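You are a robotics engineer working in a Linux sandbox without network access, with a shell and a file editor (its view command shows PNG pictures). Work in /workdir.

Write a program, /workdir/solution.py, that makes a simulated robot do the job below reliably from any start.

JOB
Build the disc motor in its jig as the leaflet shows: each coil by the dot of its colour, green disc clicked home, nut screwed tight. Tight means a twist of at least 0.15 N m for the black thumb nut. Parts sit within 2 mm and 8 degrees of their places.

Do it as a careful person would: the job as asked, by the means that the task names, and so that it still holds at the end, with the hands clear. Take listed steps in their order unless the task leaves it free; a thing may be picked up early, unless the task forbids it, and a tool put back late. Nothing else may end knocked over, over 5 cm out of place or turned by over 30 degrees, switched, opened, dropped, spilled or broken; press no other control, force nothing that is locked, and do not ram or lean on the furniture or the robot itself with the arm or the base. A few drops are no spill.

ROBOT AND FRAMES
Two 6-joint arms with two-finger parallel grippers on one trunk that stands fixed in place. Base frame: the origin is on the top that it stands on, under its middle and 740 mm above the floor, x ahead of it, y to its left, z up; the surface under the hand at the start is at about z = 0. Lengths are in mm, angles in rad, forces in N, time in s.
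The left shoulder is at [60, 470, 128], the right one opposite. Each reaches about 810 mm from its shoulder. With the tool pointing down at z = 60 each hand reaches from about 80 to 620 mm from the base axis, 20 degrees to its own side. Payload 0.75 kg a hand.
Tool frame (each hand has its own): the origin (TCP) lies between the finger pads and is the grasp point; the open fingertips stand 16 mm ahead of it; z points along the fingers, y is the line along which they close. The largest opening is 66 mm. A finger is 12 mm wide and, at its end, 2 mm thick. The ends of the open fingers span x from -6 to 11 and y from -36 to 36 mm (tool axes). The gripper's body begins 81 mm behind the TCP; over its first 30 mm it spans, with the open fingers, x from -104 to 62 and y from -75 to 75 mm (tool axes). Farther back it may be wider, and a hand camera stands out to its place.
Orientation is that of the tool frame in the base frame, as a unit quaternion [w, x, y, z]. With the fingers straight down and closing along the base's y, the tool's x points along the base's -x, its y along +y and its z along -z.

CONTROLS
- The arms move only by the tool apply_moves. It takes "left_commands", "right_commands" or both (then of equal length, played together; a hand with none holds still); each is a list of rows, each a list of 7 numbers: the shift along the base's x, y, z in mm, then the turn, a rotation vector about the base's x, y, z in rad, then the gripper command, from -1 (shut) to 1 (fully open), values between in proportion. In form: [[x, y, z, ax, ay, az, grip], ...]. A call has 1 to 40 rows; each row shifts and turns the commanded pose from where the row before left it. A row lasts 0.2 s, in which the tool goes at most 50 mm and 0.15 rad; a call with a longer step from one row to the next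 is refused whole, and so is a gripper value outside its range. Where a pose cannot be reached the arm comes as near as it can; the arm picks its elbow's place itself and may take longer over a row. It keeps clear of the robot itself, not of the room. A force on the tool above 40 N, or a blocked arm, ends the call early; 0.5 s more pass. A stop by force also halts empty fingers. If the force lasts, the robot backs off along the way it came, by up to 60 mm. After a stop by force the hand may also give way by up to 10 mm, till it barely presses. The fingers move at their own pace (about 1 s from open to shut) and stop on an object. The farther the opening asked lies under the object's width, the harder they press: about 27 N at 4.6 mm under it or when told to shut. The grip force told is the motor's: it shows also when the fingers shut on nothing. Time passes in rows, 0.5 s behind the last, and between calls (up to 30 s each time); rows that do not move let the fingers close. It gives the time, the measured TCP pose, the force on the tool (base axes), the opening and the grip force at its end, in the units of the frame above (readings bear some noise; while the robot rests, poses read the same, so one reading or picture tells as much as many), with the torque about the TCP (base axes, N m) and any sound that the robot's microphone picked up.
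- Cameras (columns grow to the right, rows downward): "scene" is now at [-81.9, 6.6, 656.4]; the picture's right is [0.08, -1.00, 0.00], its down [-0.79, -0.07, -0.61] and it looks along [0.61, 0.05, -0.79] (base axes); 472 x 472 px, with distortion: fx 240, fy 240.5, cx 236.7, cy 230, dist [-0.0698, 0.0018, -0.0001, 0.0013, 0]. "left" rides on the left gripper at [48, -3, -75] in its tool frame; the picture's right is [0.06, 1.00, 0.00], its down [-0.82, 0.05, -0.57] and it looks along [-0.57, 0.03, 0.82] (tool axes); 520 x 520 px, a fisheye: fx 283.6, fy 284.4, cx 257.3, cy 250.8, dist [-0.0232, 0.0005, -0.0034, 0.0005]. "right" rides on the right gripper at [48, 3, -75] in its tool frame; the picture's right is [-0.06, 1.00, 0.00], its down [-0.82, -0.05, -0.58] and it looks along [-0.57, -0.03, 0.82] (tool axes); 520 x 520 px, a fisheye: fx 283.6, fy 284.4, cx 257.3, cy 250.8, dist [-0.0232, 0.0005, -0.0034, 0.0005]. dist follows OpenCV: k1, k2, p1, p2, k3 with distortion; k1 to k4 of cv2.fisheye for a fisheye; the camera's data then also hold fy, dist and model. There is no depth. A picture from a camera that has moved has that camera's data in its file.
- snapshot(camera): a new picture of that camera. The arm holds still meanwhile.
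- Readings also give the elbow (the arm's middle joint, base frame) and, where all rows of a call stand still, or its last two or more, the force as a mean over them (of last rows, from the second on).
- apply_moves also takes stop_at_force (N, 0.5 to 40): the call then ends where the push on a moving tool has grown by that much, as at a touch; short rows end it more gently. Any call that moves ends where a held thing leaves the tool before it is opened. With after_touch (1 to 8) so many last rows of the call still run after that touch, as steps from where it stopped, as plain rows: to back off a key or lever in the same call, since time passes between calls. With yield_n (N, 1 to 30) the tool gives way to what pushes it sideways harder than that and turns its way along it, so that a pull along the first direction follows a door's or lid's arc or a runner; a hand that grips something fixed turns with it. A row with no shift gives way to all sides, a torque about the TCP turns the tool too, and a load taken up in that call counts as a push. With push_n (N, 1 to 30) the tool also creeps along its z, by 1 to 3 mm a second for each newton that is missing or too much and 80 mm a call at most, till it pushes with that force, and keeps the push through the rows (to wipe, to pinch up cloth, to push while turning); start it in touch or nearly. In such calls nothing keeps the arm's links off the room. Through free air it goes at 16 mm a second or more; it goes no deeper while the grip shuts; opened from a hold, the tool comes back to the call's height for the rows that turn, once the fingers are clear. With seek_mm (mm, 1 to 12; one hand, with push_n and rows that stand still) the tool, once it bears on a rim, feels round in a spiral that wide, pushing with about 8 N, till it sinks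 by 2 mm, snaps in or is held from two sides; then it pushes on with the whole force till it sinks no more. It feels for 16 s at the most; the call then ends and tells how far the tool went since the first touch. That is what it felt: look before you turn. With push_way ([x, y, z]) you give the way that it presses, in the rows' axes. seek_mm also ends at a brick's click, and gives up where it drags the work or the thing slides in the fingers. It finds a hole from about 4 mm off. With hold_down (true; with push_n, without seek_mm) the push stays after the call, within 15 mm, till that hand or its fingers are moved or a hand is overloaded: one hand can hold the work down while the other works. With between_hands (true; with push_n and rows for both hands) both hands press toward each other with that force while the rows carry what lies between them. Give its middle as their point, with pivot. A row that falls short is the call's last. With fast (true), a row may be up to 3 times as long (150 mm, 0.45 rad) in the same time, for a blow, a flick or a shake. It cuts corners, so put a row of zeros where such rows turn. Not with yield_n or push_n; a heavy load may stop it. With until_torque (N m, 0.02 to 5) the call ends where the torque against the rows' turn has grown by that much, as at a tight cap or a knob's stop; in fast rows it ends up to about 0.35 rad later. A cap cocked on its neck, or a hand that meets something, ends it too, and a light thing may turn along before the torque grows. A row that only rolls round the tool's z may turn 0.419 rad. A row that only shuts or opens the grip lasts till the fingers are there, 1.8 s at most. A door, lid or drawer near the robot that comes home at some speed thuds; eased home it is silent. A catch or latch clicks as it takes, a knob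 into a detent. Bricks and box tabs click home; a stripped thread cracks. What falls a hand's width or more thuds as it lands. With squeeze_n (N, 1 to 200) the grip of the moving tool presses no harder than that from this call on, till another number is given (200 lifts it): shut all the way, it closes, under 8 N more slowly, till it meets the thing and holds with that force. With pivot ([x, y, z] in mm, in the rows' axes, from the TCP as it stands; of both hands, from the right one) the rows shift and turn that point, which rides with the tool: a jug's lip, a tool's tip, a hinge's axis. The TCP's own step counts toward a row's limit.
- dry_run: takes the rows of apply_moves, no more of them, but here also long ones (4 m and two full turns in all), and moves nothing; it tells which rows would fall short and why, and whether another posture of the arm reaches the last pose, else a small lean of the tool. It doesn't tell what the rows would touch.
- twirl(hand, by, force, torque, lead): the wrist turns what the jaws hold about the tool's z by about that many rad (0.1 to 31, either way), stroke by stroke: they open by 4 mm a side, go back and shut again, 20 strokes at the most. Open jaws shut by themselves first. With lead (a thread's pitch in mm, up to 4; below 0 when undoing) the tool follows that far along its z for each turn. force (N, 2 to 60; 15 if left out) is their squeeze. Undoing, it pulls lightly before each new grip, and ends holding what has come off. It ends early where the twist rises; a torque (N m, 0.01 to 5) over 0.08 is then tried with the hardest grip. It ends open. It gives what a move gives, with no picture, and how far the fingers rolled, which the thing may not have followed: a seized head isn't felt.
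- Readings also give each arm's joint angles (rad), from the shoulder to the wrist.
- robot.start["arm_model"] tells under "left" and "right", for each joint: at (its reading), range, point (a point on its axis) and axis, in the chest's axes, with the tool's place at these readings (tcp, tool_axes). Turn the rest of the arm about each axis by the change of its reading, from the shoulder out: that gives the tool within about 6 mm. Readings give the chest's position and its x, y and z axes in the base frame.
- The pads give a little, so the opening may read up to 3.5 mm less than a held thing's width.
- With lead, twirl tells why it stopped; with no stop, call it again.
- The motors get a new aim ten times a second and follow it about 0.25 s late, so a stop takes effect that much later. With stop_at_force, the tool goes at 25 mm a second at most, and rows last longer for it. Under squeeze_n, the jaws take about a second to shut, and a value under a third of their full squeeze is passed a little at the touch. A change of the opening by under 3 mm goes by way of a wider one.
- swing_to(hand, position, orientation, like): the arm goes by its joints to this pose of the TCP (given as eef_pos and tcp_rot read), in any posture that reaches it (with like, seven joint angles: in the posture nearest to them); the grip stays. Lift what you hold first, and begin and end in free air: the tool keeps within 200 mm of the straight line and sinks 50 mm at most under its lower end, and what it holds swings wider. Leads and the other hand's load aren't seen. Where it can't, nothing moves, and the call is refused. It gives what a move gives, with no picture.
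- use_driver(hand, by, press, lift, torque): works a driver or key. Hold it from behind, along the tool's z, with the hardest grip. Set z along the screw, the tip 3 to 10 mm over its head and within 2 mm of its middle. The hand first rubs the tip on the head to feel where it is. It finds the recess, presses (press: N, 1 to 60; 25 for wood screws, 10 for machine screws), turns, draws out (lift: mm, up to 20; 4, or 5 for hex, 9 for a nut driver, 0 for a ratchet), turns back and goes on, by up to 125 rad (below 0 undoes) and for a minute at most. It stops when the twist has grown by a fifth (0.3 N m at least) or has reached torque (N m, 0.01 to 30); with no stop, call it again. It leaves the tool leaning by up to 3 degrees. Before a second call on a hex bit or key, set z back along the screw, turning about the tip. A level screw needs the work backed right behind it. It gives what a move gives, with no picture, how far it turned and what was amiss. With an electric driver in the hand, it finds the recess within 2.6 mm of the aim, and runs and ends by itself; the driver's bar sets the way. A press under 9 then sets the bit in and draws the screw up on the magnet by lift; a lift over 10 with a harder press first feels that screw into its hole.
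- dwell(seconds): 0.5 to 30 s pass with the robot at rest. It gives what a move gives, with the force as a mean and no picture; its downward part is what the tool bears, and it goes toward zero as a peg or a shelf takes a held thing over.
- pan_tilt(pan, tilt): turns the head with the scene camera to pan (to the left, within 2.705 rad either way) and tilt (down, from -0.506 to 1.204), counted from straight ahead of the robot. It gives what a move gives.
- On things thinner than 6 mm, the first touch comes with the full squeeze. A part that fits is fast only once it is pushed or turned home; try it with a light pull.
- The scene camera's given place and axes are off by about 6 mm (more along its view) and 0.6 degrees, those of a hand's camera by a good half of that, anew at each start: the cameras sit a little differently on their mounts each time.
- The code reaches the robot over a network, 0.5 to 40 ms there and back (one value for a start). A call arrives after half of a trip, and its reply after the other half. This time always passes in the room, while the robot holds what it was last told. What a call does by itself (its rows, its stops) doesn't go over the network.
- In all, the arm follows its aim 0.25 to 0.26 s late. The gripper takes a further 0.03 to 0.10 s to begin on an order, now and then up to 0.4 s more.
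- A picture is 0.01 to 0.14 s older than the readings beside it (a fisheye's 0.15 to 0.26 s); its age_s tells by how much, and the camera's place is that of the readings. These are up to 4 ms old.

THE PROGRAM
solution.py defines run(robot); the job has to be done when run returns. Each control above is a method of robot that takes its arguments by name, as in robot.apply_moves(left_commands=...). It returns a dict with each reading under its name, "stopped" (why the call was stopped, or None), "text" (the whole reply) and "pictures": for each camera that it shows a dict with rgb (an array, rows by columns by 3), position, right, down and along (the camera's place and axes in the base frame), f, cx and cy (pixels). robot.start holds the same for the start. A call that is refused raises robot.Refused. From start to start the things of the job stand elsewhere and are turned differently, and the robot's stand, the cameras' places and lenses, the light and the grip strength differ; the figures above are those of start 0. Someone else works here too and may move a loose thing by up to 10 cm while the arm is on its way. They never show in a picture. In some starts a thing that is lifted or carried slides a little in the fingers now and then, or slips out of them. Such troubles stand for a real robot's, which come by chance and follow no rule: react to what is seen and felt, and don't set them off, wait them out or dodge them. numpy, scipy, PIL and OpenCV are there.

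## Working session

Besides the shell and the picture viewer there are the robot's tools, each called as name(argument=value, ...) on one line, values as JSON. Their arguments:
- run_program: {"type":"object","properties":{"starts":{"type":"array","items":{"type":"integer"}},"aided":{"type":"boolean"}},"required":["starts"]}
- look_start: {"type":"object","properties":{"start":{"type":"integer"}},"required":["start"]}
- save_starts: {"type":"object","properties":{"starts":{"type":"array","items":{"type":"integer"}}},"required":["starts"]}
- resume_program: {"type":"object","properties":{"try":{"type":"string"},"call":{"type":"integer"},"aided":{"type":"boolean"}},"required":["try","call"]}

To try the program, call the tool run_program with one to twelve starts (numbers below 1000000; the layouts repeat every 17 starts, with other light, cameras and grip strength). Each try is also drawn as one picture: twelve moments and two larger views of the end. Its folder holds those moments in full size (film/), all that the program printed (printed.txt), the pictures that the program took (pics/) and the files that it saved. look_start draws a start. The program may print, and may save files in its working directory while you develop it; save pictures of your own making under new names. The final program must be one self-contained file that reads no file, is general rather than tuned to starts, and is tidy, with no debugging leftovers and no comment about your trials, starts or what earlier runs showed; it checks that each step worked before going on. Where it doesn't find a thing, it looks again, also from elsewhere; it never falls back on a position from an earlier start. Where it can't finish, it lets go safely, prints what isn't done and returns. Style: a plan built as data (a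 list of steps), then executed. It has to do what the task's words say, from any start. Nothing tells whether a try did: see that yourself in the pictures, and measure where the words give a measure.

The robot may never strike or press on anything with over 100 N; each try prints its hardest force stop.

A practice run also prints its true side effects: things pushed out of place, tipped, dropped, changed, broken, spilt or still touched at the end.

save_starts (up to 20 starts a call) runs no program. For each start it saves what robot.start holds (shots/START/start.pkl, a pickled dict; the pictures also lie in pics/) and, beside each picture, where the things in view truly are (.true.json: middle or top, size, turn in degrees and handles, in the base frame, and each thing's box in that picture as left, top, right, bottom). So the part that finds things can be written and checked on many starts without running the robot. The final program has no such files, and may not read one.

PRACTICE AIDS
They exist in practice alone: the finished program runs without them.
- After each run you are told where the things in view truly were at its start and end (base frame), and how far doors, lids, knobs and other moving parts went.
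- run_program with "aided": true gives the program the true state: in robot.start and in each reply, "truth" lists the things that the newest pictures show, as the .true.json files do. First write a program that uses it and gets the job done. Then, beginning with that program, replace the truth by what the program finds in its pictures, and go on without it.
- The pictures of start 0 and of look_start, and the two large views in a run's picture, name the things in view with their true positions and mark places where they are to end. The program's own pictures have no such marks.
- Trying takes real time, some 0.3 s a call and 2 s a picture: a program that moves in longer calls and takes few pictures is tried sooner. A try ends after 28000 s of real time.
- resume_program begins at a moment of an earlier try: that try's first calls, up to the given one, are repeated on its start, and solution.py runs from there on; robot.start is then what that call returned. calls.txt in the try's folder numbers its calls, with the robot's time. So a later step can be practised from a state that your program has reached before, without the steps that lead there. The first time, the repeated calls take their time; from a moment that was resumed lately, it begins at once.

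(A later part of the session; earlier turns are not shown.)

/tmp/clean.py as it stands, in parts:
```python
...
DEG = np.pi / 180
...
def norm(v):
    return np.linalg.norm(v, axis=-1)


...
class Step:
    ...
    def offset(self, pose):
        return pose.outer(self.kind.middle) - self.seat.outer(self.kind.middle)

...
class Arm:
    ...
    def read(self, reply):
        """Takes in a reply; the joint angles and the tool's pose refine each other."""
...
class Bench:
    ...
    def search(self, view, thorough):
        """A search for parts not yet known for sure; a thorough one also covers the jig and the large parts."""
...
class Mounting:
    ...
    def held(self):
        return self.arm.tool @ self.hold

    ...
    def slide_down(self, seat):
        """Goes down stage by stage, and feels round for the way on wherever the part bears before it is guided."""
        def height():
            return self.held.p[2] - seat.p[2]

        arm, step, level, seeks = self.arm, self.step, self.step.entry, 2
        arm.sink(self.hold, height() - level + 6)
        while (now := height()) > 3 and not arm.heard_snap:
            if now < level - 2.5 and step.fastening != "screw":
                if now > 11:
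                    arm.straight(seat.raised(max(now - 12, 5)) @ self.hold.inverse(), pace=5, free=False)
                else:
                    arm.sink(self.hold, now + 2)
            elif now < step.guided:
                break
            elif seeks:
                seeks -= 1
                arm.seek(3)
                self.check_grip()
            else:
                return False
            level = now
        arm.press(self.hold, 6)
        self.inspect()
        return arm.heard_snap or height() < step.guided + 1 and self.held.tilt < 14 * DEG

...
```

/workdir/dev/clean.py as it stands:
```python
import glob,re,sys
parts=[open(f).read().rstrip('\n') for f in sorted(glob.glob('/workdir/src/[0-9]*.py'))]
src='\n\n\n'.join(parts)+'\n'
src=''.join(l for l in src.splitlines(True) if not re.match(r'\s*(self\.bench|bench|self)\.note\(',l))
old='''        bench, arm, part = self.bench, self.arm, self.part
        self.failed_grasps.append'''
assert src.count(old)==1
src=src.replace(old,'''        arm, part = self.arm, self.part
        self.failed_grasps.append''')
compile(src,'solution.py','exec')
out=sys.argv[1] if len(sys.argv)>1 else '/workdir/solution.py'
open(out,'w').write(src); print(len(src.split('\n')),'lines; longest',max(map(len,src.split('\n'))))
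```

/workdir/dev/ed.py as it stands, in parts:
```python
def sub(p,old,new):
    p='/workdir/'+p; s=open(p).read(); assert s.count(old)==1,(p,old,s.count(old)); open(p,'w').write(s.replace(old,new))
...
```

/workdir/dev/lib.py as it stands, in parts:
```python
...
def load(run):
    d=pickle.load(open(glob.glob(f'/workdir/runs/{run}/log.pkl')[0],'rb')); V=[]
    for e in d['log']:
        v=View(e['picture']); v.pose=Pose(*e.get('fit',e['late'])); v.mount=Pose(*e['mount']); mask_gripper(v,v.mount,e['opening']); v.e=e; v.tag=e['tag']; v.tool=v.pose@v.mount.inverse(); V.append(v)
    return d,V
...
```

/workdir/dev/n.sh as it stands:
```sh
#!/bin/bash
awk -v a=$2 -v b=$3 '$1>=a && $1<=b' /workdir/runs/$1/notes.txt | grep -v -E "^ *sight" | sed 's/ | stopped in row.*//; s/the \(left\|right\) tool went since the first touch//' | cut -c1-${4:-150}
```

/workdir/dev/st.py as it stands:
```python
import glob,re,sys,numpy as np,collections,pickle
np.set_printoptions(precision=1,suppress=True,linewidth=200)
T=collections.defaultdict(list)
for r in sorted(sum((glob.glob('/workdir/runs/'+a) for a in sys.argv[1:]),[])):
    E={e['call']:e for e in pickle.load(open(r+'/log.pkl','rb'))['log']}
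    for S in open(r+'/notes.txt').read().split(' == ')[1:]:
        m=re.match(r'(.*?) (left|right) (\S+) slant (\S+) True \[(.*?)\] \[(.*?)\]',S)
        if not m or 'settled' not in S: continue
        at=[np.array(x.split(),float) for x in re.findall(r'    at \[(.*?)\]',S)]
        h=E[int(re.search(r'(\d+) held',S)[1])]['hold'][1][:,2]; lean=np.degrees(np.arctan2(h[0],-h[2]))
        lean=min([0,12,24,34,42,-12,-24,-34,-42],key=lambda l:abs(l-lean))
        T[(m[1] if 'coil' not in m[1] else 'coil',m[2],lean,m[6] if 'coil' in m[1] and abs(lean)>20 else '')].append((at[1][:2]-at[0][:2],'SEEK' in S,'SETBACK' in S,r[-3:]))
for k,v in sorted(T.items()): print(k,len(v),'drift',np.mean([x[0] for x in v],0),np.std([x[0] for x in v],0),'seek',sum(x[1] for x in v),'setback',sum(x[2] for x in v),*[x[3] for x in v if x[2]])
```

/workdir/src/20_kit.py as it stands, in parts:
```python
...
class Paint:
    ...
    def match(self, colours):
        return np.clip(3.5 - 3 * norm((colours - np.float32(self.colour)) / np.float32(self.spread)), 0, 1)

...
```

run_program(starts=[128,129,130,131,132,133,134,135,136,137,138,140])

```text
start 128: the program ran to its end; ended at 945 s after 553 calls; force stops 0; side effects: none; picture: runs/040_start128/film.png
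truly, at the start (base frame, mm): red motor coil middle [453.0, 16.0, 25.0], turned 88.0 degrees; yellow motor coil middle [258.0, 103.0, 25.0], turned 88.0 degrees; blue motor coil middle [340.0, 79.0, 25.0], turned 123.0 degrees; red motor coil middle [305.0, 149.0, 25.0], turned -33.0 degrees; yellow motor coil middle [244.0, -19.0, 25.0], turned 122.0 degrees; blue motor coil middle [454.0, 128.0, 25.0], turned -73.0 degrees; steel thrust bearing middle [456.0, 65.0, 20.0], turned -2.0 degrees; motor rotor middle [431.0, -240.0, 32.0], turned -90.0 degrees; brass collar middle [208.0, 103.0, 5.0], turned 165.0 degrees; green contact disc middle [245.0, -289.0, 22.0], turned 176.0 degrees; black thumb nut middle [394.0, 168.0, 22.0], turned 162.0 degrees; motor stator middle [359.0, -75.0, 58.0], turned -90.0 degrees; motor board middle [359.0, -75.0, 12.0], turned -90.0 degrees; motor leaflet middle [627.0, -53.0, 133.0], turned -87.0 degrees; blue work shirt middle [325.0, 388.0, 44.0], its own corners (two of the hem, then the upper outer ends) [[233.0, 380.0, 3.0], [336.0, 406.0, 2.0], [245.0, 264.0, 12.0], [258.0, 447.0, 1.0]], the middle of its top edge [434.0, 356.0, 5.0], 12% lying open
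truly, at the end (base frame, mm): red motor coil middle [359.0, -115.0, 35.0], turned -90.0 degrees; yellow motor coil middle [325.0, -55.0, 35.0], turned 150.0 degrees; yellow motor coil middle [394.0, -95.0, 35.0], turned -30.0 degrees; blue motor coil middle [325.0, -95.0, 35.0], turned -150.0 degrees; motor rotor middle [359.0, -75.0, 65.0], turned -75.0 degrees; brass collar middle [359.0, -75.0, 87.0], turned 105.0 degrees; green contact disc middle [359.0, -75.0, 51.0], turned 86.0 degrees; black thumb nut middle [359.0, -75.0, 99.0], turned 123.0 degrees; blue work shirt middle [325.0, 388.0, 44.0], its own corners (two of the hem, then the upper outer ends) [[233.0, 380.0, 3.0], [336.0, 406.0, 2.0], [245.0, 264.0, 12.0], [258.0, 447.0, 1.0]], the middle of its top edge [434.0, 356.0, 5.0], 12% lying open; grey work shirt middle [338.0, -521.0, 46.0], its own corners (two of the hem, then the upper outer ends) [[433.0, -563.0, 2.0], [404.0, -545.0, 2.0], [435.0, -481.0, 31.0], [433.0, -494.0, 4.0]], the middle of its top edge [280.0, -499.0, 80.0], 12% lying open; motor stator middle [359.0, -75.0, 58.0], turned -90.0 degrees; motor board middle [359.0, -75.0, 12.0], turned -90.0 degrees
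The motor is built and its nut is tight.
2028 s; 56 it slid in the fingers; 78 it is not between the fingers; 134 it is no longer where it was; 211 it slid in the fingers ; seeks 4

start 129: the program ran to its end; ended at 944 s after 539 calls; force stops 0; side effects: none; picture: runs/040_start129/film.png
truly, at the start (base frame, mm): red motor coil middle [371.0, 63.0, 25.0], turned 85.0 degrees; yellow motor coil middle [228.0, 90.0, 25.0], turned -105.0 degrees; blue motor coil middle [313.0, 69.0, 25.0], turned -54.0 degrees; red motor coil middle [314.0, 138.0, 25.0], turned 82.0 degrees; yellow motor coil middle [193.0, -5.0, 10.0], turned 116.0 degrees; blue motor coil middle [424.0, 135.0, 25.0], turned -150.0 degrees; steel thrust bearing middle [254.0, 179.0, 20.0], turned -11.0 degrees; motor rotor middle [434.0, -313.0, 32.0], turned -87.0 degrees; brass collar middle [471.0, -57.0, 20.0], turned 151.0 degrees; green contact disc middle [202.0, -208.0, 18.0], turned -46.0 degrees; black thumb nut middle [401.0, 197.0, 22.0], turned 87.0 degrees; motor stator middle [359.0, -75.0, 58.0], turned -90.0 degrees; motor board middle [359.0, -75.0, 12.0], turned -90.0 degrees; blue work shirt middle [325.0, 388.0, 44.0], its own corners (two of the hem, then the upper outer ends) [[233.0, 380.0, 3.0], [336.0, 406.0, 2.0], [245.0, 264.0, 12.0], [258.0, 447.0, 1.0]], the middle of its top edge [434.0, 356.0, 5.0], 12% lying open; motor leaflet middle [631.0, -91.0, 133.0], turned -88.0 degrees
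truly, at the end (base frame, mm): red motor coil middle [359.0, -115.0, 35.0], turned 90.0 degrees; red motor coil middle [359.0, -35.0, 35.0], turned 91.0 degrees; yellow motor coil middle [393.0, -95.0, 35.0], turned -30.0 degrees; blue motor coil middle [324.0, -95.0, 35.0], turned -150.0 degrees; motor rotor middle [359.0, -75.0, 65.0], turned -89.0 degrees; brass collar middle [358.0, -75.0, 87.0], turned 150.0 degrees; green contact disc middle [359.0, -75.0, 51.0], turned -74.0 degrees; black thumb nut middle [359.0, -75.0, 99.0], turned 30.0 degrees; blue work shirt middle [325.0, 388.0, 44.0], its own corners (two of the hem, then the upper outer ends) [[233.0, 380.0, 3.0], [336.0, 406.0, 2.0], [245.0, 264.0, 12.0], [258.0, 447.0, 1.0]], the middle of its top edge [434.0, 356.0, 5.0], 12% lying open; grey work shirt middle [338.0, -521.0, 46.0], its own corners (two of the hem, then the upper outer ends) [[433.0, -563.0, 2.0], [404.0, -545.0, 2.0], [435.0, -481.0, 31.0], [433.0, -494.0, 4.0]], the middle of its top edge [280.0, -499.0, 80.0], 12% lying open; motor stator middle [359.0, -75.0, 58.0], turned -90.0 degrees; motor board middle [359.0, -75.0, 12.0], turned -90.0 degrees
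The motor is built and its nut is tight.
1988 s; 85 the right arm was stopped on  ; seeks 5

start 130: the program ran to its end; ended at 1042 s after 559 calls; force stops 0; side effects: none; picture: runs/040_start130/film.png
truly, at the start (base frame, mm): red motor coil middle [462.0, -41.0, 25.0], turned 4.0 degrees; yellow motor coil middle [289.0, 105.0, 25.0], turned -90.0 degrees; blue motor coil middle [359.0, 45.0, 25.0], turned -90.0 degrees; red motor coil middle [359.0, 105.0, 25.0], turned -90.0 degrees; yellow motor coil middle [197.0, -1.0, 13.0], turned -83.0 degrees; blue motor coil middle [451.0, 60.0, 25.0], turned 51.0 degrees; steel thrust bearing middle [191.0, 60.0, 5.0], turned 56.0 degrees; motor rotor middle [434.0, -254.0, 34.0], turned 11.0 degrees; brass collar middle [333.0, 147.0, 20.0], turned -2.0 degrees; green contact disc middle [250.0, -299.0, 22.0], turned -172.0 degrees; black thumb nut middle [459.0, 169.0, 22.0], turned -5.0 degrees; blue work shirt middle [325.0, 388.0, 44.0], its own corners (two of the hem, then the upper outer ends) [[233.0, 380.0, 3.0], [336.0, 406.0, 2.0], [245.0, 264.0, 12.0], [258.0, 447.0, 1.0]], the middle of its top edge [434.0, 356.0, 5.0], 12% lying open; motor stator middle [359.0, -75.0, 58.0], turned -90.0 degrees; motor board middle [359.0, -75.0, 12.0], turned -90.0 degrees; motor leaflet middle [619.0, -78.0, 133.0], turned -90.0 degrees
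truly, at the end (base frame, mm): red motor coil middle [358.0, -116.0, 35.0], turned 90.0 degrees; yellow motor coil middle [393.0, -96.0, 35.0], turned -30.0 degrees; blue motor coil middle [324.0, -96.0, 35.0], turned 31.0 degrees; motor rotor middle [359.0, -75.0, 65.0], turned 26.0 degrees; brass collar middle [359.0, -75.0, 87.0], turned 26.0 degrees; green contact disc middle [358.0, -76.0, 51.0], turned -67.0 degrees; black thumb nut middle [358.0, -76.0, 99.0], turned -30.0 degrees; blue work shirt middle [325.0, 388.0, 44.0], its own corners (two of the hem, then the upper outer ends) [[233.0, 380.0, 3.0], [336.0, 406.0, 2.0], [245.0, 264.0, 12.0], [258.0, 447.0, 1.0]], the middle of its top edge [434.0, 356.0, 5.0], 12% lying open; grey work shirt middle [338.0, -521.0, 46.0], its own corners (two of the hem, then the upper outer ends) [[433.0, -563.0, 2.0], [404.0, -545.0, 2.0], [435.0, -481.0, 31.0], [433.0, -494.0, 4.0]], the middle of its top edge [280.0, -499.0, 80.0], 12% lying open; motor stator middle [358.0, -76.0, 58.0], turned -90.0 degrees
The motor is built and its nut is tight.
2114 s; 65 it slid in the fingers; 119 it slid in the fingers ; seeks 2

start 131: the program ran to its end; ended at 747 s after 446 calls; force stops 0; side effects: none; picture: runs/040_start131/film.png
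truly, at the start (base frame, mm): red motor coil middle [460.0, 83.0, 25.0], turned -177.0 degrees; yellow motor coil middle [277.0, 139.0, 25.0], turned -163.0 degrees; blue motor coil middle [359.0, 95.0, 25.0], turned -90.0 degrees; red motor coil middle [371.0, 168.0, 25.0], turned 34.0 degrees; yellow motor coil middle [255.0, 75.0, 25.0], turned -169.0 degrees; blue motor coil middle [429.0, 155.0, 25.0], turned -90.0 degrees; steel thrust bearing middle [483.0, 304.0, 5.0], turned 16.0 degrees; motor rotor middle [444.0, -184.0, 34.0], turned 156.0 degrees; brass collar middle [229.0, 136.0, 20.0], turned -23.0 degrees; green contact disc middle [232.0, -246.0, 22.0], turned 27.0 degrees; black thumb nut middle [462.0, 204.0, 22.0], turned -157.0 degrees; motor stator middle [359.0, -25.0, 58.0], turned -90.0 degrees; motor board middle [359.0, -25.0, 12.0], turned -90.0 degrees; blue work shirt middle [326.0, 438.0, 44.0], its own corners (two of the hem, then the upper outer ends) [[233.0, 430.0, 3.0], [336.0, 455.0, 2.0], [245.0, 314.0, 12.0], [258.0, 497.0, 1.0]], the middle of its top edge [434.0, 406.0, 5.0], 12% lying open; motor leaflet middle [629.0, -25.0, 133.0], turned -90.0 degrees
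truly, at the end (base frame, mm): red motor coil middle [358.0, -65.0, 35.0], turned 90.0 degrees; yellow motor coil middle [324.0, -5.0, 35.0], turned 150.0 degrees; blue motor coil middle [324.0, -45.0, 35.0], turned -150.0 degrees; red motor coil middle [359.0, 15.0, 35.0], turned -90.0 degrees; yellow motor coil middle [393.0, -45.0, 35.0], turned -30.0 degrees; motor rotor middle [359.0, -25.0, 65.0], turned -165.0 degrees; brass collar middle [359.0, -25.0, 87.0], turned 19.0 degrees; green contact disc middle [359.0, -25.0, 51.0], turned 165.0 degrees; black thumb nut middle [359.0, -25.0, 99.0], turned 125.0 degrees; blue work shirt middle [326.0, 438.0, 44.0], its own corners (two of the hem, then the upper outer ends) [[233.0, 430.0, 3.0], [336.0, 455.0, 2.0], [245.0, 314.0, 12.0], [258.0, 497.0, 1.0]], the middle of its top edge [434.0, 406.0, 5.0], 12% lying open; grey work shirt middle [338.0, -471.0, 46.0], its own corners (two of the hem, then the upper outer ends) [[433.0, -513.0, 2.0], [404.0, -495.0, 2.0], [435.0, -432.0, 31.0], [433.0, -444.0, 4.0]], the middle of its top edge [280.0, -449.0, 80.0], 12% lying open
The motor is built and its nut is tight.
1610 s;  ; seeks 3

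start 132: the program ran to its end; ended at 794 s after 448 calls; force stops 0; side effects: none; picture: runs/040_start132/film.png
truly, at the start (base frame, mm): red motor coil middle [458.0, 31.0, 25.0], turned 50.0 degrees; yellow motor coil middle [268.0, 88.0, 25.0], turned -123.0 degrees; blue motor coil middle [359.0, 45.0, 25.0], turned -90.0 degrees; red motor coil middle [342.0, 133.0, 25.0], turned 4.0 degrees; yellow motor coil middle [232.0, -42.0, 25.0], turned 180.0 degrees; blue motor coil middle [464.0, 84.0, 25.0], turned 14.0 degrees; steel thrust bearing middle [462.0, 153.0, 20.0], turned -16.0 degrees; motor rotor middle [362.0, -231.0, 32.0], turned -16.0 degrees; brass collar middle [191.0, 107.0, 5.0], turned 78.0 degrees; green contact disc middle [203.0, -258.0, 18.0], turned 38.0 degrees; black thumb nut middle [403.0, 196.0, 22.0], turned -137.0 degrees; motor stator middle [359.0, -75.0, 58.0], turned -90.0 degrees; motor board middle [359.0, -75.0, 12.0], turned -90.0 degrees; motor leaflet middle [623.0, -87.0, 133.0], turned -91.0 degrees; blue work shirt middle [326.0, 388.0, 44.0], its own corners (two of the hem, then the upper outer ends) [[233.0, 380.0, 3.0], [336.0, 405.0, 2.0], [245.0, 264.0, 12.0], [258.0, 447.0, 1.0]], the middle of its top edge [434.0, 356.0, 5.0], 12% lying open
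truly, at the end (base frame, mm): red motor coil middle [359.0, -115.0, 35.0], turned 89.0 degrees; yellow motor coil middle [325.0, -55.0, 35.0], turned 150.0 degrees; yellow motor coil middle [394.0, -95.0, 35.0], turned -30.0 degrees; blue motor coil middle [324.0, -94.0, 35.0], turned 30.0 degrees; motor rotor middle [359.0, -75.0, 65.0], turned -2.0 degrees; brass collar middle [359.0, -75.0, 87.0], turned 65.0 degrees; green contact disc middle [359.0, -75.0, 51.0], turned 127.0 degrees; black thumb nut middle [359.0, -75.0, 99.0], turned 173.0 degrees; blue work shirt middle [326.0, 388.0, 44.0], its own corners (two of the hem, then the upper outer ends) [[233.0, 380.0, 3.0], [336.0, 405.0, 2.0], [245.0, 264.0, 12.0], [258.0, 447.0, 1.0]], the middle of its top edge [434.0, 356.0, 5.0], 12% lying open; grey work shirt middle [338.0, -521.0, 46.0], its own corners (two of the hem, then the upper outer ends) [[433.0, -563.0, 2.0], [404.0, -545.0, 2.0], [435.0, -482.0, 31.0], [433.0, -494.0, 4.0]], the middle of its top edge [280.0, -499.0, 80.0], 12% lying open; motor stator middle [359.0, -75.0, 58.0], turned -90.0 degrees; motor board middle [359.0, -75.0, 12.0], turned -90.0 degrees
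The motor is built and its nut is tight.
1745 s;  ; seeks 6

start 133: the program ran to its end; ended at 765 s after 459 calls; force stops 0; side effects: none; picture: runs/040_start133/film.png
truly, at the start (base frame, mm): red motor coil middle [445.0, 32.0, 25.0], turned 116.0 degrees; yellow motor coil middle [249.0, 96.0, 25.0], turned 46.0 degrees; blue motor coil middle [359.0, 45.0, 25.0], turned -90.0 degrees; red motor coil middle [374.0, 87.0, 25.0], turned 165.0 degrees; yellow motor coil middle [241.0, -19.0, 25.0], turned -111.0 degrees; blue motor coil middle [480.0, 107.0, 25.0], turned 67.0 degrees; steel thrust bearing middle [414.0, 220.0, 5.0], turned -79.0 degrees; motor rotor middle [374.0, -308.0, 32.0], turned 169.0 degrees; brass collar middle [200.0, 118.0, 5.0], turned -4.0 degrees; green contact disc middle [209.0, -227.0, 19.0], turned 117.0 degrees; black thumb nut middle [457.0, 173.0, 22.0], turned -26.0 degrees; motor stator middle [359.0, -75.0, 58.0], turned -90.0 degrees; motor board middle [359.0, -75.0, 12.0], turned -90.0 degrees; blue work shirt middle [325.0, 388.0, 44.0], its own corners (two of the hem, then the upper outer ends) [[233.0, 380.0, 3.0], [336.0, 406.0, 2.0], [245.0, 264.0, 12.0], [258.0, 447.0, 1.0]], the middle of its top edge [434.0, 356.0, 5.0], 12% lying open; motor leaflet middle [617.0, -35.0, 133.0], turned -91.0 degrees
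truly, at the end (base frame, mm): yellow motor coil middle [324.0, -54.0, 35.0], turned 149.0 degrees; red motor coil middle [358.0, -114.0, 35.0], turned 90.0 degrees; yellow motor coil middle [393.0, -94.0, 35.0], turned -30.0 degrees; blue motor coil middle [324.0, -95.0, 35.0], turned 30.0 degrees; motor rotor middle [359.0, -75.0, 65.0], turned -179.0 degrees; brass collar middle [359.0, -74.0, 87.0], turned 23.0 degrees; green contact disc middle [359.0, -75.0, 51.0], turned -153.0 degrees; black thumb nut middle [359.0, -75.0, 99.0], turned -84.0 degrees; blue work shirt middle [325.0, 388.0, 44.0], its own corners (two of the hem, then the upper outer ends) [[233.0, 380.0, 3.0], [336.0, 406.0, 2.0], [245.0, 264.0, 12.0], [258.0, 447.0, 1.0]], the middle of its top edge [434.0, 356.0, 5.0], 12% lying open; grey work shirt middle [338.0, -521.0, 46.0], its own corners (two of the hem, then the upper outer ends) [[433.0, -563.0, 2.0], [404.0, -545.0, 2.0], [435.0, -481.0, 31.0], [433.0, -494.0, 4.0]], the middle of its top edge [280.0, -499.0, 80.0], 12% lying open; motor stator middle [359.0, -75.0, 58.0], turned -90.0 degrees; motor board middle [359.0, -75.0, 12.0], turned -90.0 degrees
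The motor is built and its nut is tight.
1633 s;  ; seeks 3

start 134: the program ran to its end; ended at 773 s after 454 calls; force stops 0; side effects: none; picture: runs/040_start134/film.png
truly, at the start (base frame, mm): red motor coil middle [429.0, 45.0, 25.0], turned -90.0 degrees; yellow motor coil middle [194.0, 80.0, 10.0], turned 40.0 degrees; blue motor coil middle [359.0, 45.0, 25.0], turned -90.0 degrees; red motor coil middle [380.0, 99.0, 25.0], turned 50.0 degrees; yellow motor coil middle [303.0, 64.0, 25.0], turned 163.0 degrees; blue motor coil middle [429.0, 105.0, 25.0], turned -90.0 degrees; steel thrust bearing middle [262.0, -18.0, 20.0], turned -52.0 degrees; motor rotor middle [431.0, -240.0, 32.0], turned -90.0 degrees; brass collar middle [476.0, 39.0, 20.0], turned -124.0 degrees; green contact disc middle [231.0, -238.0, 22.0], turned -138.0 degrees; black thumb nut middle [400.0, 156.0, 22.0], turned -25.0 degrees; blue work shirt middle [325.0, 388.0, 44.0], its own corners (two of the hem, then the upper outer ends) [[233.0, 380.0, 3.0], [336.0, 406.0, 2.0], [245.0, 264.0, 12.0], [258.0, 447.0, 1.0]], the middle of its top edge [434.0, 356.0, 5.0], 12% lying open; motor stator middle [359.0, -75.0, 58.0], turned -90.0 degrees; motor board middle [359.0, -75.0, 12.0], turned -90.0 degrees; motor leaflet middle [619.0, -72.0, 133.0], turned -88.0 degrees
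truly, at the end (base frame, mm): red motor coil middle [359.0, -114.0, 35.0], turned -91.0 degrees; yellow motor coil middle [393.0, -95.0, 35.0], turned 149.0 degrees; blue motor coil middle [324.0, -95.0, 35.0], turned -149.0 degrees; motor rotor middle [358.0, -75.0, 65.0], turned -60.0 degrees; brass collar middle [359.0, -75.0, 87.0], turned -132.0 degrees; green contact disc middle [359.0, -75.0, 51.0], turned -123.0 degrees; black thumb nut middle [359.0, -75.0, 99.0], turned -50.0 degrees; blue work shirt middle [325.0, 388.0, 44.0], its own corners (two of the hem, then the upper outer ends) [[233.0, 380.0, 3.0], [336.0, 406.0, 2.0], [245.0, 264.0, 12.0], [258.0, 447.0, 1.0]], the middle of its top edge [434.0, 356.0, 5.0], 12% lying open; grey work shirt middle [338.0, -521.0, 46.0], its own corners (two of the hem, then the upper outer ends) [[433.0, -563.0, 2.0], [404.0, -545.0, 2.0], [435.0, -481.0, 31.0], [433.0, -494.0, 4.0]], the middle of its top edge [280.0, -499.0, 80.0], 12% lying open; motor stator middle [359.0, -75.0, 58.0], turned -90.0 degrees; motor board middle [359.0, -75.0, 12.0], turned -90.0 degrees
The motor is built and its nut is tight.
1768 s;  ; seeks 3

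start 135: the program ran to its end; ended at 817 s after 477 calls; force stops 0; side effects: none; picture: runs/040_start135/film.png
truly, at the start (base frame, mm): red motor coil middle [457.0, 32.0, 25.0], turned 141.0 degrees; yellow motor coil middle [234.0, 123.0, 25.0], turned 169.0 degrees; blue motor coil middle [346.0, 73.0, 25.0], turned -156.0 degrees; red motor coil middle [362.0, 130.0, 25.0], turned -73.0 degrees; yellow motor coil middle [238.0, 55.0, 25.0], turned -71.0 degrees; blue motor coil middle [429.0, 105.0, 25.0], turned -90.0 degrees; steel thrust bearing middle [374.0, 179.0, 20.0], turned 54.0 degrees; motor rotor middle [431.0, -240.0, 32.0], turned -90.0 degrees; brass collar middle [240.0, -42.0, 20.0], turned 92.0 degrees; green contact disc middle [205.0, -243.0, 18.0], turned -159.0 degrees; black thumb nut middle [478.0, 218.0, 7.0], turned 100.0 degrees; motor stator middle [359.0, -75.0, 58.0], turned -90.0 degrees; motor board middle [359.0, -75.0, 12.0], turned -90.0 degrees; blue work shirt middle [326.0, 388.0, 44.0], its own corners (two of the hem, then the upper outer ends) [[233.0, 380.0, 3.0], [336.0, 405.0, 2.0], [245.0, 264.0, 12.0], [258.0, 447.0, 1.0]], the middle of its top edge [434.0, 356.0, 5.0], 12% lying open; motor leaflet middle [629.0, -120.0, 133.0], turned -91.0 degrees
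truly, at the end (base frame, mm): red motor coil middle [358.0, -35.0, 35.0], turned 90.0 degrees; yellow motor coil middle [324.0, -56.0, 35.0], turned 150.0 degrees; red motor coil middle [359.0, -116.0, 35.0], turned -90.0 degrees; yellow motor coil middle [393.0, -95.0, 35.0], turned -29.0 degrees; blue motor coil middle [324.0, -96.0, 35.0], turned -150.0 degrees; motor rotor middle [358.0, -76.0, 65.0], turned -75.0 degrees; brass collar middle [359.0, -76.0, 87.0], turned 60.0 degrees; green contact disc middle [359.0, -76.0, 51.0], turned -67.0 degrees; black thumb nut middle [359.0, -76.0, 99.0], turned 122.0 degrees; blue work shirt middle [326.0, 388.0, 44.0], its own corners (two of the hem, then the upper outer ends) [[233.0, 380.0, 3.0], [336.0, 405.0, 2.0], [245.0, 264.0, 12.0], [258.0, 447.0, 1.0]], the middle of its top edge [434.0, 356.0, 5.0], 12% lying open; grey work shirt middle [338.0, -521.0, 46.0], its own corners (two of the hem, then the upper outer ends) [[433.0, -563.0, 2.0], [404.0, -545.0, 2.0], [435.0, -482.0, 31.0], [433.0, -494.0, 4.0]], the middle of its top edge [280.0, -499.0, 80.0], 12% lying open; motor stator middle [359.0, -76.0, 58.0], turned -90.0 degrees; motor board middle [359.0, -75.0, 12.0], turned -90.0 degrees
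The motor is built and its nut is tight.
1727 s;  ; seeks 4

start 136: the program ran to its end; ended at 834 s after 498 calls; force stops 0; side effects: none; picture: runs/040_start136/film.png
truly, at the start (base frame, mm): red motor coil middle [470.0, 120.0, 25.0], turned 106.0 degrees; yellow motor coil middle [316.0, 190.0, 25.0], turned -45.0 degrees; blue motor coil middle [359.0, 145.0, 25.0], turned -90.0 degrees; red motor coil middle [359.0, 205.0, 25.0], turned -90.0 degrees; yellow motor coil middle [261.0, 52.0, 25.0], turned -68.0 degrees; blue motor coil middle [403.0, 206.0, 25.0], turned -55.0 degrees; steel thrust bearing middle [248.0, 160.0, 20.0], turned -72.0 degrees; motor rotor middle [452.0, -203.0, 32.0], turned -172.0 degrees; brass collar middle [508.0, 195.0, 11.0], turned 18.0 degrees; green contact disc middle [251.0, -198.0, 22.0], turned -104.0 degrees; black thumb nut middle [452.0, 278.0, 22.0], turned -37.0 degrees; motor stator middle [359.0, 25.0, 58.0], turned -90.0 degrees; motor board middle [359.0, 25.0, 12.0], turned -90.0 degrees; blue work shirt middle [325.0, 488.0, 44.0], its own corners (two of the hem, then the upper outer ends) [[233.0, 480.0, 3.0], [336.0, 506.0, 2.0], [245.0, 364.0, 12.0], [258.0, 547.0, 1.0]], the middle of its top edge [434.0, 456.0, 5.0], 12% lying open; motor leaflet middle [629.0, 25.0, 133.0], turned -90.0 degrees
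truly, at the end (base frame, mm): red motor coil middle [359.0, -14.0, 35.0], turned 90.0 degrees; yellow motor coil middle [393.0, 6.0, 35.0], turned -30.0 degrees; blue motor coil middle [324.0, 6.0, 35.0], turned 31.0 degrees; motor rotor middle [359.0, 26.0, 65.0], turned -166.0 degrees; brass collar middle [358.0, 26.0, 87.0], turned 147.0 degrees; green contact disc middle [358.0, 26.0, 51.0], turned 179.0 degrees; black thumb nut middle [358.0, 26.0, 99.0], turned -36.0 degrees; grey work shirt middle [338.0, -421.0, 46.0], its own corners (two of the hem, then the upper outer ends) [[433.0, -463.0, 2.0], [404.0, -445.0, 2.0], [435.0, -381.0, 31.0], [433.0, -394.0, 4.0]], the middle of its top edge [280.0, -399.0, 80.0], 12% lying open; blue work shirt middle [325.0, 488.0, 44.0], its own corners (two of the hem, then the upper outer ends) [[233.0, 480.0, 3.0], [336.0, 506.0, 2.0], [245.0, 364.0, 12.0], [258.0, 547.0, 1.0]], the middle of its top edge [434.0, 456.0, 5.0], 12% lying open
The motor is built and its nut is tight.
1876 s; 95 it is not on its seat ; seeks 8

start 137: the program ran to its end; ended at 811 s after 469 calls; force stops 0; side effects: none; picture: runs/040_start137/film.png
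truly, at the start (base frame, mm): red motor coil middle [429.0, 45.0, 25.0], turned -90.0 degrees; yellow motor coil middle [250.0, 120.0, 25.0], turned 80.0 degrees; blue motor coil middle [383.0, 58.0, 25.0], turned -108.0 degrees; red motor coil middle [308.0, 138.0, 25.0], turned 105.0 degrees; yellow motor coil middle [231.0, 9.0, 25.0], turned -82.0 degrees; blue motor coil middle [429.0, 105.0, 25.0], turned -90.0 degrees; steel thrust bearing middle [404.0, 209.0, 12.0], turned -174.0 degrees; motor rotor middle [366.0, -245.0, 33.0], turned 94.0 degrees; brass collar middle [521.0, -32.0, 5.0], turned -166.0 degrees; green contact disc middle [189.0, -260.0, 16.0], turned -139.0 degrees; black thumb nut middle [447.0, 219.0, 7.0], turned 6.0 degrees; blue work shirt middle [326.0, 388.0, 44.0], its own corners (two of the hem, then the upper outer ends) [[233.0, 380.0, 3.0], [336.0, 405.0, 2.0], [245.0, 264.0, 12.0], [258.0, 447.0, 1.0]], the middle of its top edge [434.0, 356.0, 5.0], 12% lying open; motor stator middle [359.0, -75.0, 58.0], turned -90.0 degrees; motor board middle [359.0, -75.0, 12.0], turned -90.0 degrees; motor leaflet middle [629.0, -75.0, 133.0], turned -90.0 degrees
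truly, at the end (base frame, mm): red motor coil middle [359.0, -116.0, 35.0], turned -90.0 degrees; blue motor coil middle [324.0, -96.0, 35.0], turned -150.0 degrees; red motor coil middle [358.0, -36.0, 35.0], turned 91.0 degrees; yellow motor coil middle [393.0, -96.0, 35.0], turned 150.0 degrees; motor rotor middle [358.0, -76.0, 65.0], turned 105.0 degrees; brass collar middle [358.0, -76.0, 87.0], turned -120.0 degrees; green contact disc middle [358.0, -76.0, 51.0], turned -51.0 degrees; black thumb nut middle [358.0, -76.0, 99.0], turned -4.0 degrees; blue work shirt middle [326.0, 388.0, 44.0], its own corners (two of the hem, then the upper outer ends) [[233.0, 380.0, 3.0], [336.0, 405.0, 2.0], [245.0, 264.0, 12.0], [258.0, 447.0, 1.0]], the middle of its top edge [434.0, 356.0, 5.0], 12% lying open; grey work shirt middle [338.0, -521.0, 46.0], its own corners (two of the hem, then the upper outer ends) [[433.0, -563.0, 2.0], [404.0, -545.0, 2.0], [435.0, -482.0, 31.0], [433.0, -494.0, 4.0]], the middle of its top edge [280.0, -499.0, 80.0], 12% lying open; motor stator middle [358.0, -76.0, 58.0], turned -90.0 degrees
The motor is built and its nut is tight.
1759 s; 74 it is no longer where it was  ; seeks 5

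start 138: the program ran to its end; ended at 861 s after 496 calls; force stops 0; side effects: none; picture: runs/040_start138/film.png
truly, at the start (base frame, mm): red motor coil middle [407.0, 62.0, 25.0], turned -13.0 degrees; yellow motor coil middle [302.0, 82.0, 25.0], turned 94.0 degrees; blue motor coil middle [329.0, 33.0, 25.0], turned -170.0 degrees; red motor coil middle [330.0, 124.0, 25.0], turned 95.0 degrees; yellow motor coil middle [196.0, 47.0, 12.0], turned -100.0 degrees; blue motor coil middle [429.0, 105.0, 25.0], turned -90.0 degrees; steel thrust bearing middle [204.0, -140.0, 5.0], turned 62.0 degrees; motor rotor middle [456.0, -307.0, 32.0], turned -87.0 degrees; brass collar middle [202.0, -9.0, 5.0], turned 146.0 degrees; green contact disc middle [287.0, -240.0, 22.0], turned -90.0 degrees; black thumb nut middle [429.0, 170.0, 22.0], turned -90.0 degrees; motor stator middle [359.0, -75.0, 58.0], turned -90.0 degrees; motor board middle [359.0, -75.0, 12.0], turned -90.0 degrees; blue work shirt middle [325.0, 388.0, 44.0], its own corners (two of the hem, then the upper outer ends) [[233.0, 380.0, 3.0], [336.0, 406.0, 2.0], [245.0, 264.0, 12.0], [258.0, 447.0, 1.0]], the middle of its top edge [434.0, 356.0, 5.0], 12% lying open; motor leaflet middle [626.0, -7.0, 133.0], turned -91.0 degrees
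truly, at the end (base frame, mm): yellow motor coil middle [393.0, -95.0, 35.0], turned 150.0 degrees; red motor coil middle [358.0, -115.0, 35.0], turned 89.0 degrees; blue motor coil middle [324.0, -96.0, 35.0], turned -150.0 degrees; motor rotor middle [359.0, -76.0, 65.0], turned -86.0 degrees; brass collar middle [358.0, -75.0, 87.0], turned -171.0 degrees; green contact disc middle [358.0, -75.0, 51.0], turned -89.0 degrees; black thumb nut middle [358.0, -75.0, 99.0], turned -144.0 degrees; blue work shirt middle [325.0, 388.0, 44.0], its own corners (two of the hem, then the upper outer ends) [[233.0, 380.0, 3.0], [336.0, 406.0, 2.0], [245.0, 264.0, 12.0], [258.0, 447.0, 1.0]], the middle of its top edge [434.0, 356.0, 5.0], 12% lying open; grey work shirt middle [338.0, -521.0, 46.0], its own corners (two of the hem, then the upper outer ends) [[433.0, -563.0, 2.0], [404.0, -545.0, 2.0], [435.0, -481.0, 31.0], [433.0, -494.0, 4.0]], the middle of its top edge [280.0, -499.0, 80.0], 12% lying open; motor stator middle [358.0, -75.0, 58.0], turned -90.0 degrees; motor board middle [359.0, -75.0, 12.0], turned -90.0 degrees
The motor is built and its nut is tight.
1794 s;  ; seeks 4

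start 140: the program ran to its end; ended at 1286 s after 654 calls; force stops 0; side effects: none; picture: runs/040_start140/film.png
truly, at the start (base frame, mm): red motor coil middle [393.0, 59.0, 25.0], turned 73.0 degrees; yellow motor coil middle [199.0, 126.0, 25.0], turned -18.0 degrees; blue motor coil middle [309.0, 45.0, 25.0], turned -90.0 degrees; red motor coil middle [268.0, 179.0, 25.0], turned 159.0 degrees; yellow motor coil middle [154.0, 41.0, 16.0], turned -179.0 degrees; blue motor coil middle [398.0, 108.0, 25.0], turned -18.0 degrees; steel thrust bearing middle [140.0, -140.0, 5.0], turned -13.0 degrees; motor rotor middle [375.0, -303.0, 33.0], turned -164.0 degrees; brass collar middle [249.0, 95.0, 20.0], turned -6.0 degrees; green contact disc middle [192.0, -285.0, 22.0], turned -69.0 degrees; black thumb nut middle [352.0, 237.0, 7.0], turned 15.0 degrees; motor stator middle [309.0, -75.0, 58.0], turned -90.0 degrees; motor board middle [309.0, -75.0, 12.0], turned -90.0 degrees; motor leaflet middle [575.0, -86.0, 133.0], turned -92.0 degrees; blue work shirt middle [276.0, 388.0, 44.0], its own corners (two of the hem, then the upper outer ends) [[183.0, 380.0, 3.0], [286.0, 406.0, 2.0], [195.0, 264.0, 12.0], [208.0, 447.0, 1.0]], the middle of its top edge [384.0, 356.0, 5.0], 12% lying open
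truly, at the end (base frame, mm): red motor coil middle [308.0, -114.0, 35.0], turned 90.0 degrees; yellow motor coil middle [344.0, -95.0, 35.0], turned -30.0 degrees; red motor coil middle [309.0, -35.0, 35.0], turned 90.0 degrees; yellow motor coil middle [274.0, -54.0, 35.0], turned -30.0 degrees; blue motor coil middle [274.0, -94.0, 35.0], turned -150.0 degrees; motor rotor middle [309.0, -75.0, 65.0], turned -134.0 degrees; brass collar middle [309.0, -75.0, 87.0], turned -20.0 degrees; green contact disc middle [309.0, -75.0, 51.0], turned -10.0 degrees; black thumb nut middle [309.0, -75.0, 99.0], turned -88.0 degrees; blue work shirt middle [276.0, 388.0, 44.0], its own corners (two of the hem, then the upper outer ends) [[183.0, 380.0, 3.0], [286.0, 406.0, 2.0], [195.0, 264.0, 12.0], [208.0, 447.0, 1.0]], the middle of its top edge [384.0, 356.0, 5.0], 12% lying open; grey work shirt middle [288.0, -521.0, 46.0], its own corners (two of the hem, then the upper outer ends) [[383.0, -563.0, 2.0], [354.0, -545.0, 2.0], [385.0, -481.0, 31.0], [383.0, -494.0, 4.0]], the middle of its top edge [230.0, -499.0, 80.0], 12% lying open; motor stator middle [309.0, -75.0, 58.0], turned -90.0 degrees; motor board middle [309.0, -75.0, 12.0], turned -90.0 degrees
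The motor is built and its nut is tight.
2490 s; 92 it is no longer where it was ; 393 the left arm was stopped on  ; seeks 4
```

```bash
cd /workdir; dev/n.sh 040_start129 70 100 140; echo; dev/n.sh 040_start140 380 410 140; echo;  dev/n.sh 040_start136 80 110 140; python - <<'E'
import pickle
for r,c in (('040_start129',85),('040_start140',393)):
    L=pickle.load(open(f'runs/{r}/log.pkl','rb'))
    for m in L['moves']:
        if m['call']==c: print(r, m['stopped'], [l[:260] for l in m['text'].split('\n') if 'reach' in l or 'row' in l], m['q0'].round(2), m['aims'][-1].round(2), m['q'].round(2), len(m['aims']))
E
```

```text
  71 check [ 0.5  0.4  0.3 -0.1 -0.2 -0.2] 0.83
  71 STEP yellow coil 394
  75 seen yellow coil [-166.3   69.5    9.5] 0.49 0.76 True
  75 == yellow coil right 0.98 slant 12.0 True [-130.1  165.7   24.4] [ 34.6 -20.   25. ]
  77 hover [-0.8 -0.7 -0.7 -0.  -0.4  0. ] 0.75
  81 at part [ 0.4 -0.6 -0.  -0.3 -0.2  0.2]
  84 held [ 0.6 -0.8 -0.4  0.   0.3  0.4] 0.84 23.1
  85 SETBACK the right arm was stopped on its way
  91 seen yellow coil [-216.1   63.7   11.8] 91.03 0.77 False
  96 seen yellow coil [-216.7   64.8   11.8] 88.78 0.69 True
  96 == yellow coil right 5.45 slant 0.0 True [-166.3   69.5    9.5] [ 34.6 -20.   25. ]
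  98 hover [-0.4 -1.  -0.3 -0.1  0.2  1.6] 0.73

  381 seen nut [ 41.6 311.7   6.5] 179.34 0.7 True
  381 == nut left 13.26 slant 145.37 False [ 41.6 311.7   6.5] [-100.  150.   28.]
  383 hover [-0.9 -0.1  3.9  0.1 -0.   0. ] 0.72
  386 at part [-1.3  1.1 -3.1  0.3  0.6  0.3]
  389 held [ 0.5 -0.7 -2.   0.   0.1  0. ] 0.91 26.2
  391 held [-0.2 -0.   0.8  0.  -0.   0. ] 0.92 26.2
  393 SETBACK the left arm was stopped on its way
  398 seen nut [-65.  149.1  21.3] 179.89 0.66 False
  402 seen nut [-66.3 149.7  21.6] 178.68 0.67 True
  402 == nut right 13.65 slant 145.17 False [-66.3 149.7  21.6] [-110.   70.   28.]
  405 hover [ 2.4  1.9  1.6  0.   0.1 -0. ] 0.53

  80 settled [-0.2 -0.5 22.3 -0.8  0.5 -0.5]
  80    at [-0.2 -0.5 22.3 -0.8  0.5 -0.5]
  81    at [ 2.5 -3.2 19.  -1.3 -0.1 -0.6]
  82 SEEK : [4.4, -4.0, -5.7]
  82    at [ 7.  -7.3 13.3 -1.6 -0.4 -0.8]
  83    at [ 6.1 -4.  14.7 -1.5 -1.   0. ]
  84 SEEK : [5.7, -2.8, -6.8]
  84    at [11.8 -6.6  7.9 -1.7 -1.4 -0.1]
  85    at [13.1 -7.6  6.  -2.1 -1.7 -0. ]
  87 held [ 0.  -0.1  0.  -0.   0.  -0. ] 0.0 22.9
  87    at [13.  -7.5  6.  -2.  -1.7 -0.1]
  91 check [-1.4 -1.5  5.3 -0.1  0.1  2.3] 0.2
  93 check [-0.4  1.8 -0.2 -0.   0.1  1.4] 0.12
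  95 check [ 1.7 -2.3 12.9  0.  -0.   5.4] 0.18
  95 SETBACK it is not on its seat
  99 seen yellow coil [ 50.7 -30.1  34.5] 0.31 0.73 False
  99 == yellow coil left 4.8 slant 12.0 True [ 50.7 -30.1  34.5] [ 34.6 -20.   25. ]
  101 hover [-0.3 -0.   0.4  0.2  0.2  0.1] 0.76
  110 at part [ 0.7 -1.2 -0.3 -0.4 -0.  -0.2]
040_start129 stopped in row 10 (right hand): the held thing left the tool; the commanded pose is now the measured one ['stopped in row 10 (right hand): the held thing left the tool; the commanded pose is now the measured one'] [ 1.28  0.78  0.98  0.    1.19 -0.05] [ 0.76  0.62  1.22  0.21  1.38 -1.93] [ 1.12  0.69  0.85  0.07  1.48 -0.62] 23
040_start140 stopped in row 1 (left hand): the held thing left the tool; the commanded pose is now the measured one ['stopped in row 1 (left hand): the held thing left the tool; the commanded pose is now the measured one'] [-1.59  0.44  1.94  1.07  1.15 -2.28] [-1.58  0.46  1.95  1.08  1.13 -2.31] [-1.59  0.46  1.94  1.07  1.14 -2.3 ] 1
```

```bash
cd /workdir && dev/n.sh 040_start136 60 80 140; dev/n.sh 040_start136 110 135 140; python dev/st.py 'runs/0[34][046]_*' | tail -20; for r in runs/040_*; do echo $r $(grep wind $r/notes.txt | awk '{if($4>m)m=$4}END{print m}') $(grep click $r/notes.txt | cut -c1-22); done
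```

```text
  60 held [  4.6  -0.9  -2.5  -0.   32.  -10. ] 0.0 22.9
  60    at [-0.5  1.3  0.5 -2.1 -0.2  0. ]
  64 check [-0.2  0.3  0.1 -0.1  0.1 -0.3] 0.73
  64 STEP yellow coil 390
  64 == yellow coil left 3.82 slant 12.0 True [-40.5 164.   24.4] [ 34.6 -20.   25. ]
  66 hover [-1.5  1.   0.5  0.   0.  -0.7] 0.77
  71 at part [ 1.5 -0.6 -0.4 -0.4 -0.1 -0. ]
  74 held [ 0.9  0.8 -0.6  0.   0.2  0.5] 0.84 22.9
  76 held [0.1 0.  0.2 0.  0.3 0. ] 0.86 22.9
  80 settled [-0.2 -0.5 22.3 -0.8  0.5 -0.5]
  80    at [-0.2 -0.5 22.3 -0.8  0.5 -0.5]
  110 at part [ 0.7 -1.2 -0.3 -0.4 -0.  -0.2]
  113 held [ 1.3 -0.8  0.  -0.1  0.4  0.5] 0.87 22.7
  115 held [ 0.   0.   0.  -0.1  0.2  0. ] 0.85 22.7
  123 settled [-0.3  0.8 20.6  0.4 -0.4  0.2]
  123    at [-0.3  0.8 20.6  0.4 -0.4  0.2]
  124    at [-0.7  0.4 12.1  0.9 -0.2  0.1]
  125    at [ 0.3 -0.9  6.3 -0.   0.  -0. ]
  126    at [ 0.1 -0.2  0.3  0.1  0.2 -0.2]
  128 held [0.  0.1 0.  0.  0.  0. ] 0.0 22.7
  128    at [ 0.1 -0.3  0.3  0.2  0.1 -0.2]
  132 check [-0.4 -0.1  0.4 -0.   0.4 -0.1] 0.77
  132 STEP blue coil 661
  132 == blue coil left 1.02 slant 0.0 True [ 45.5 180.   24.4] [34.6 20.  25. ]
  134 hover [-0.2  0.4  0.5 -0.1  0.1 -0.1] 0.75
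runs/040_start128 0.34 346 click 10 True [
runs/040_start129 0.33 334 click 10 True [-
runs/040_start130 0.31 373 click 10 True [
runs/040_start131 0.3 225 click 10 True [
runs/040_start132 0.29 258 click 10 True [-
runs/040_start133 0.31 258 click 10 True [-
runs/040_start134 0.29 246 click 10 True [-
runs/040_start135 0.26 266 click 10 True [-
runs/040_start136 0.34 261 click 10 True [-
runs/040_start137 0.27 256 click 10 True [
runs/040_start138 0.3 288 click 10 True [-
runs/040_start140 0.31 293 click 10 True [-
```

```bash
cd /workdir && python - <<'E'
import glob,re,numpy as np
rows=[]
for f in sorted(glob.glob('runs/03[246]_*/notes.txt')+glob.glob('runs/040_*/notes.txt')):
    L=[l for l in open(f) if not l.lstrip().startswith('sight')]
    cur=None
    for i,l in enumerate(L):
        if ' == ' in l: what=l.strip()[:50]
        if 'settled' in l: cur=[]; rows.append([f[5:-10],l.split()[0],what,cur,''])
        m=re.match(r'\s*\d+    at \[(.*)\]',l)
        if m and cur is not None:
            v=np.array(m.group(1).split(),float); cur.append((round(float(np.hypot(*v[:2])),1),float(v[2]))); rows[-1][4]=' '.join(x.strip()[:42] for x in L[i+1:i+3])
mx=np.array([max(a for a,_ in r[3]) for r in rows])
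print(len(rows),np.percentile(mx,[50,90,99]))
for r,m in zip(rows,mx):
    if m>4.5: print(r[0],r[2][3:32],r[3],r[4][-44:])
E
```

```text
495 [ 1.2    2.6   11.004]
032_start61  == blue coil left 5.46 slant [(0.3, 22.3), (3.2, 17.8), (9.6, 11.9), (4.2, 15.1), (12.6, 8.2), (16.6, 0.6), (15.1, 5.3)]   -0.8] 0 207 SETBACK it slid in the fingers
034_start106  == blue coil left 5.92 slant [(0.6, 25.4), (3.6, 19.0), (10.8, 16.3), (8.8, 16.7), (9.2, 16.3)] 5  0.5] 0 312 SETBACK it slid in the fingers
034_start107 == blue coil left 5.09 slant  [(0.7, 21.2), (1.3, 17.4), (0.6, 9.7), (2.2, 0.1), (5.9, 3.2)]   0.4 -0.1 -0.1 -1.7]  129 STEP red coil 625
034_start108  == blue coil left 4.59 slant [(0.4, 20.9), (2.4, 18.1), (8.8, 8.4), (11.0, 8.0), (14.7, 9.1)] s 128 held [ 1.3 -1.8 -2.4 -3.2  2.4 -8.1] 0
034_start111  == blue coil left 5.12 slant [(0.4, 21.8), (2.9, 18.2), (7.7, 8.5), (11.1, 5.8), (14.5, 1.0), (12.0, 7.7)] s 201 held [ 0.7 -1.1 -1.2 -0.  -0.1  0.6] 0
034_start114  == blue coil left 5.37 slant [(0.4, 21.7), (3.0, 16.5), (9.8, 9.2), (12.2, 5.8), (14.2, 3.5), (10.6, 7.2)] s 136 held [ 0.6  1.6 -0.8  0.  -0.  -0.2] 0
036_start119  == nut left 1.66 slant 0.0 T [(0.5, 13.3), (1.8, 9.0), (4.4, 9.2), (6.4, 9.1)] 0 353 settled [-0.5  0.2 14.2  0.2  0.3 -0.1
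040_start135  == blue coil right 0.68 slan [(0.4, 22.7), (4.7, 16.7), (0.9, -1.0), (0.9, 0.8)]   0.  -0.1 -0.2  0.4]  157 STEP red coil 672
040_start136 == yellow coil left 3.82 slan [(0.5, 22.3), (4.1, 19.0), (10.1, 13.3), (7.3, 14.7), (13.5, 7.9), (15.1, 6.0), (15.0, 6.0)] 0 93 check [-0.4  1.8 -0.2 -0.   0.1  1.4] 0
```

```bash
cd /workdir && python - <<'E'
exec(open('dev/ed.py').read())
sub('src/90_fit.py','''            return self.held.p[2] - seat.p[2]

        arm, step,''','''            return self.held.p[2] - seat.p[2]

        def on_course():
            return norm(step.offset(self.held)[:2]) < 7

        arm, step,''')
sub('src/90_fit.py','while (now := height()) > 3 and not arm.heard_snap:','while (now := height()) > 3 and on_course() and not arm.heard_snap:')
sub('src/90_fit.py','return arm.heard_snap or height() < step.guided + 1 and self.held.tilt < 14 * DEG','return arm.heard_snap or height() < step.guided + 1 and on_course() and self.held.tilt < 14 * DEG')
E
python dev/clean.py && cp -r src src_v6 && python - <<'E'
import ast,re,collections
src=open('/workdir/solution.py').read(); t=ast.parse(src)
words=collections.Counter(re.findall(r'[A-Za-z_]\w*',src))
names=set()
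for n in ast.walk(t):
    if isinstance(n,(ast.FunctionDef,ast.ClassDef)): names.add(n.name)
    if isinstance(n,ast.Name) and isinstance(n.ctx,ast.Store): names.add(n.id)
    if isinstance(n,ast.Attribute) and isinstance(n.ctx,ast.Store): names.add(n.attr)
    if isinstance(n,ast.alias): names.add(n.asname or n.name)
print('once:',[n for n in names if words[n]<2])
for f in ast.walk(t):
    if isinstance(f,ast.FunctionDef):
        st={n.id for n in ast.walk(f) if isinstance(n,ast.Name) and isinstance(n.ctx,ast.Store)}|{a.arg for a in f.args.args}
        ld={n.id for n in ast.walk(f) if isinstance(n,ast.Name) and isinstance(n.ctx,ast.Load)}
        if st-ld-{'_','self'}: print('unused in',f.name,st-ld-{'_','self'})
import builtins
allst=names|{a.arg for f in ast.walk(t) if isinstance(f,ast.arguments) for a in f.args+f.kwonlyargs+[x for x in (f.vararg,f.kwarg) if x]}|{h.name for h in ast.walk(t) if isinstance(h,ast.ExceptHandler)}
print('undefined:',{n.id for n in ast.walk(t) if isinstance(n,ast.Name)}-allst-set(dir(builtins)))
print([l for l in src.split('\n') if re.search(r'\bnote\(|open\(|print\(|#(?! ---)',l)])
E
```

```text
1995 lines; longest 119
once: ['__matmul__']
undefined: set()
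['    def into_the_open(self, pose):', '        return best if best.arm or held else self.into_the_open(pose)', '                print(f"The {side} hand is not clear: something hangs on its fingers, so it stays where it is.")', '        print("The motor is built and its nut is tight.")', '        print(f"Stopped at the {pending[0].kind.name}: {setback}.")', '        print("Not done:", ", ".join(step.kind.name for step in pending))']
```

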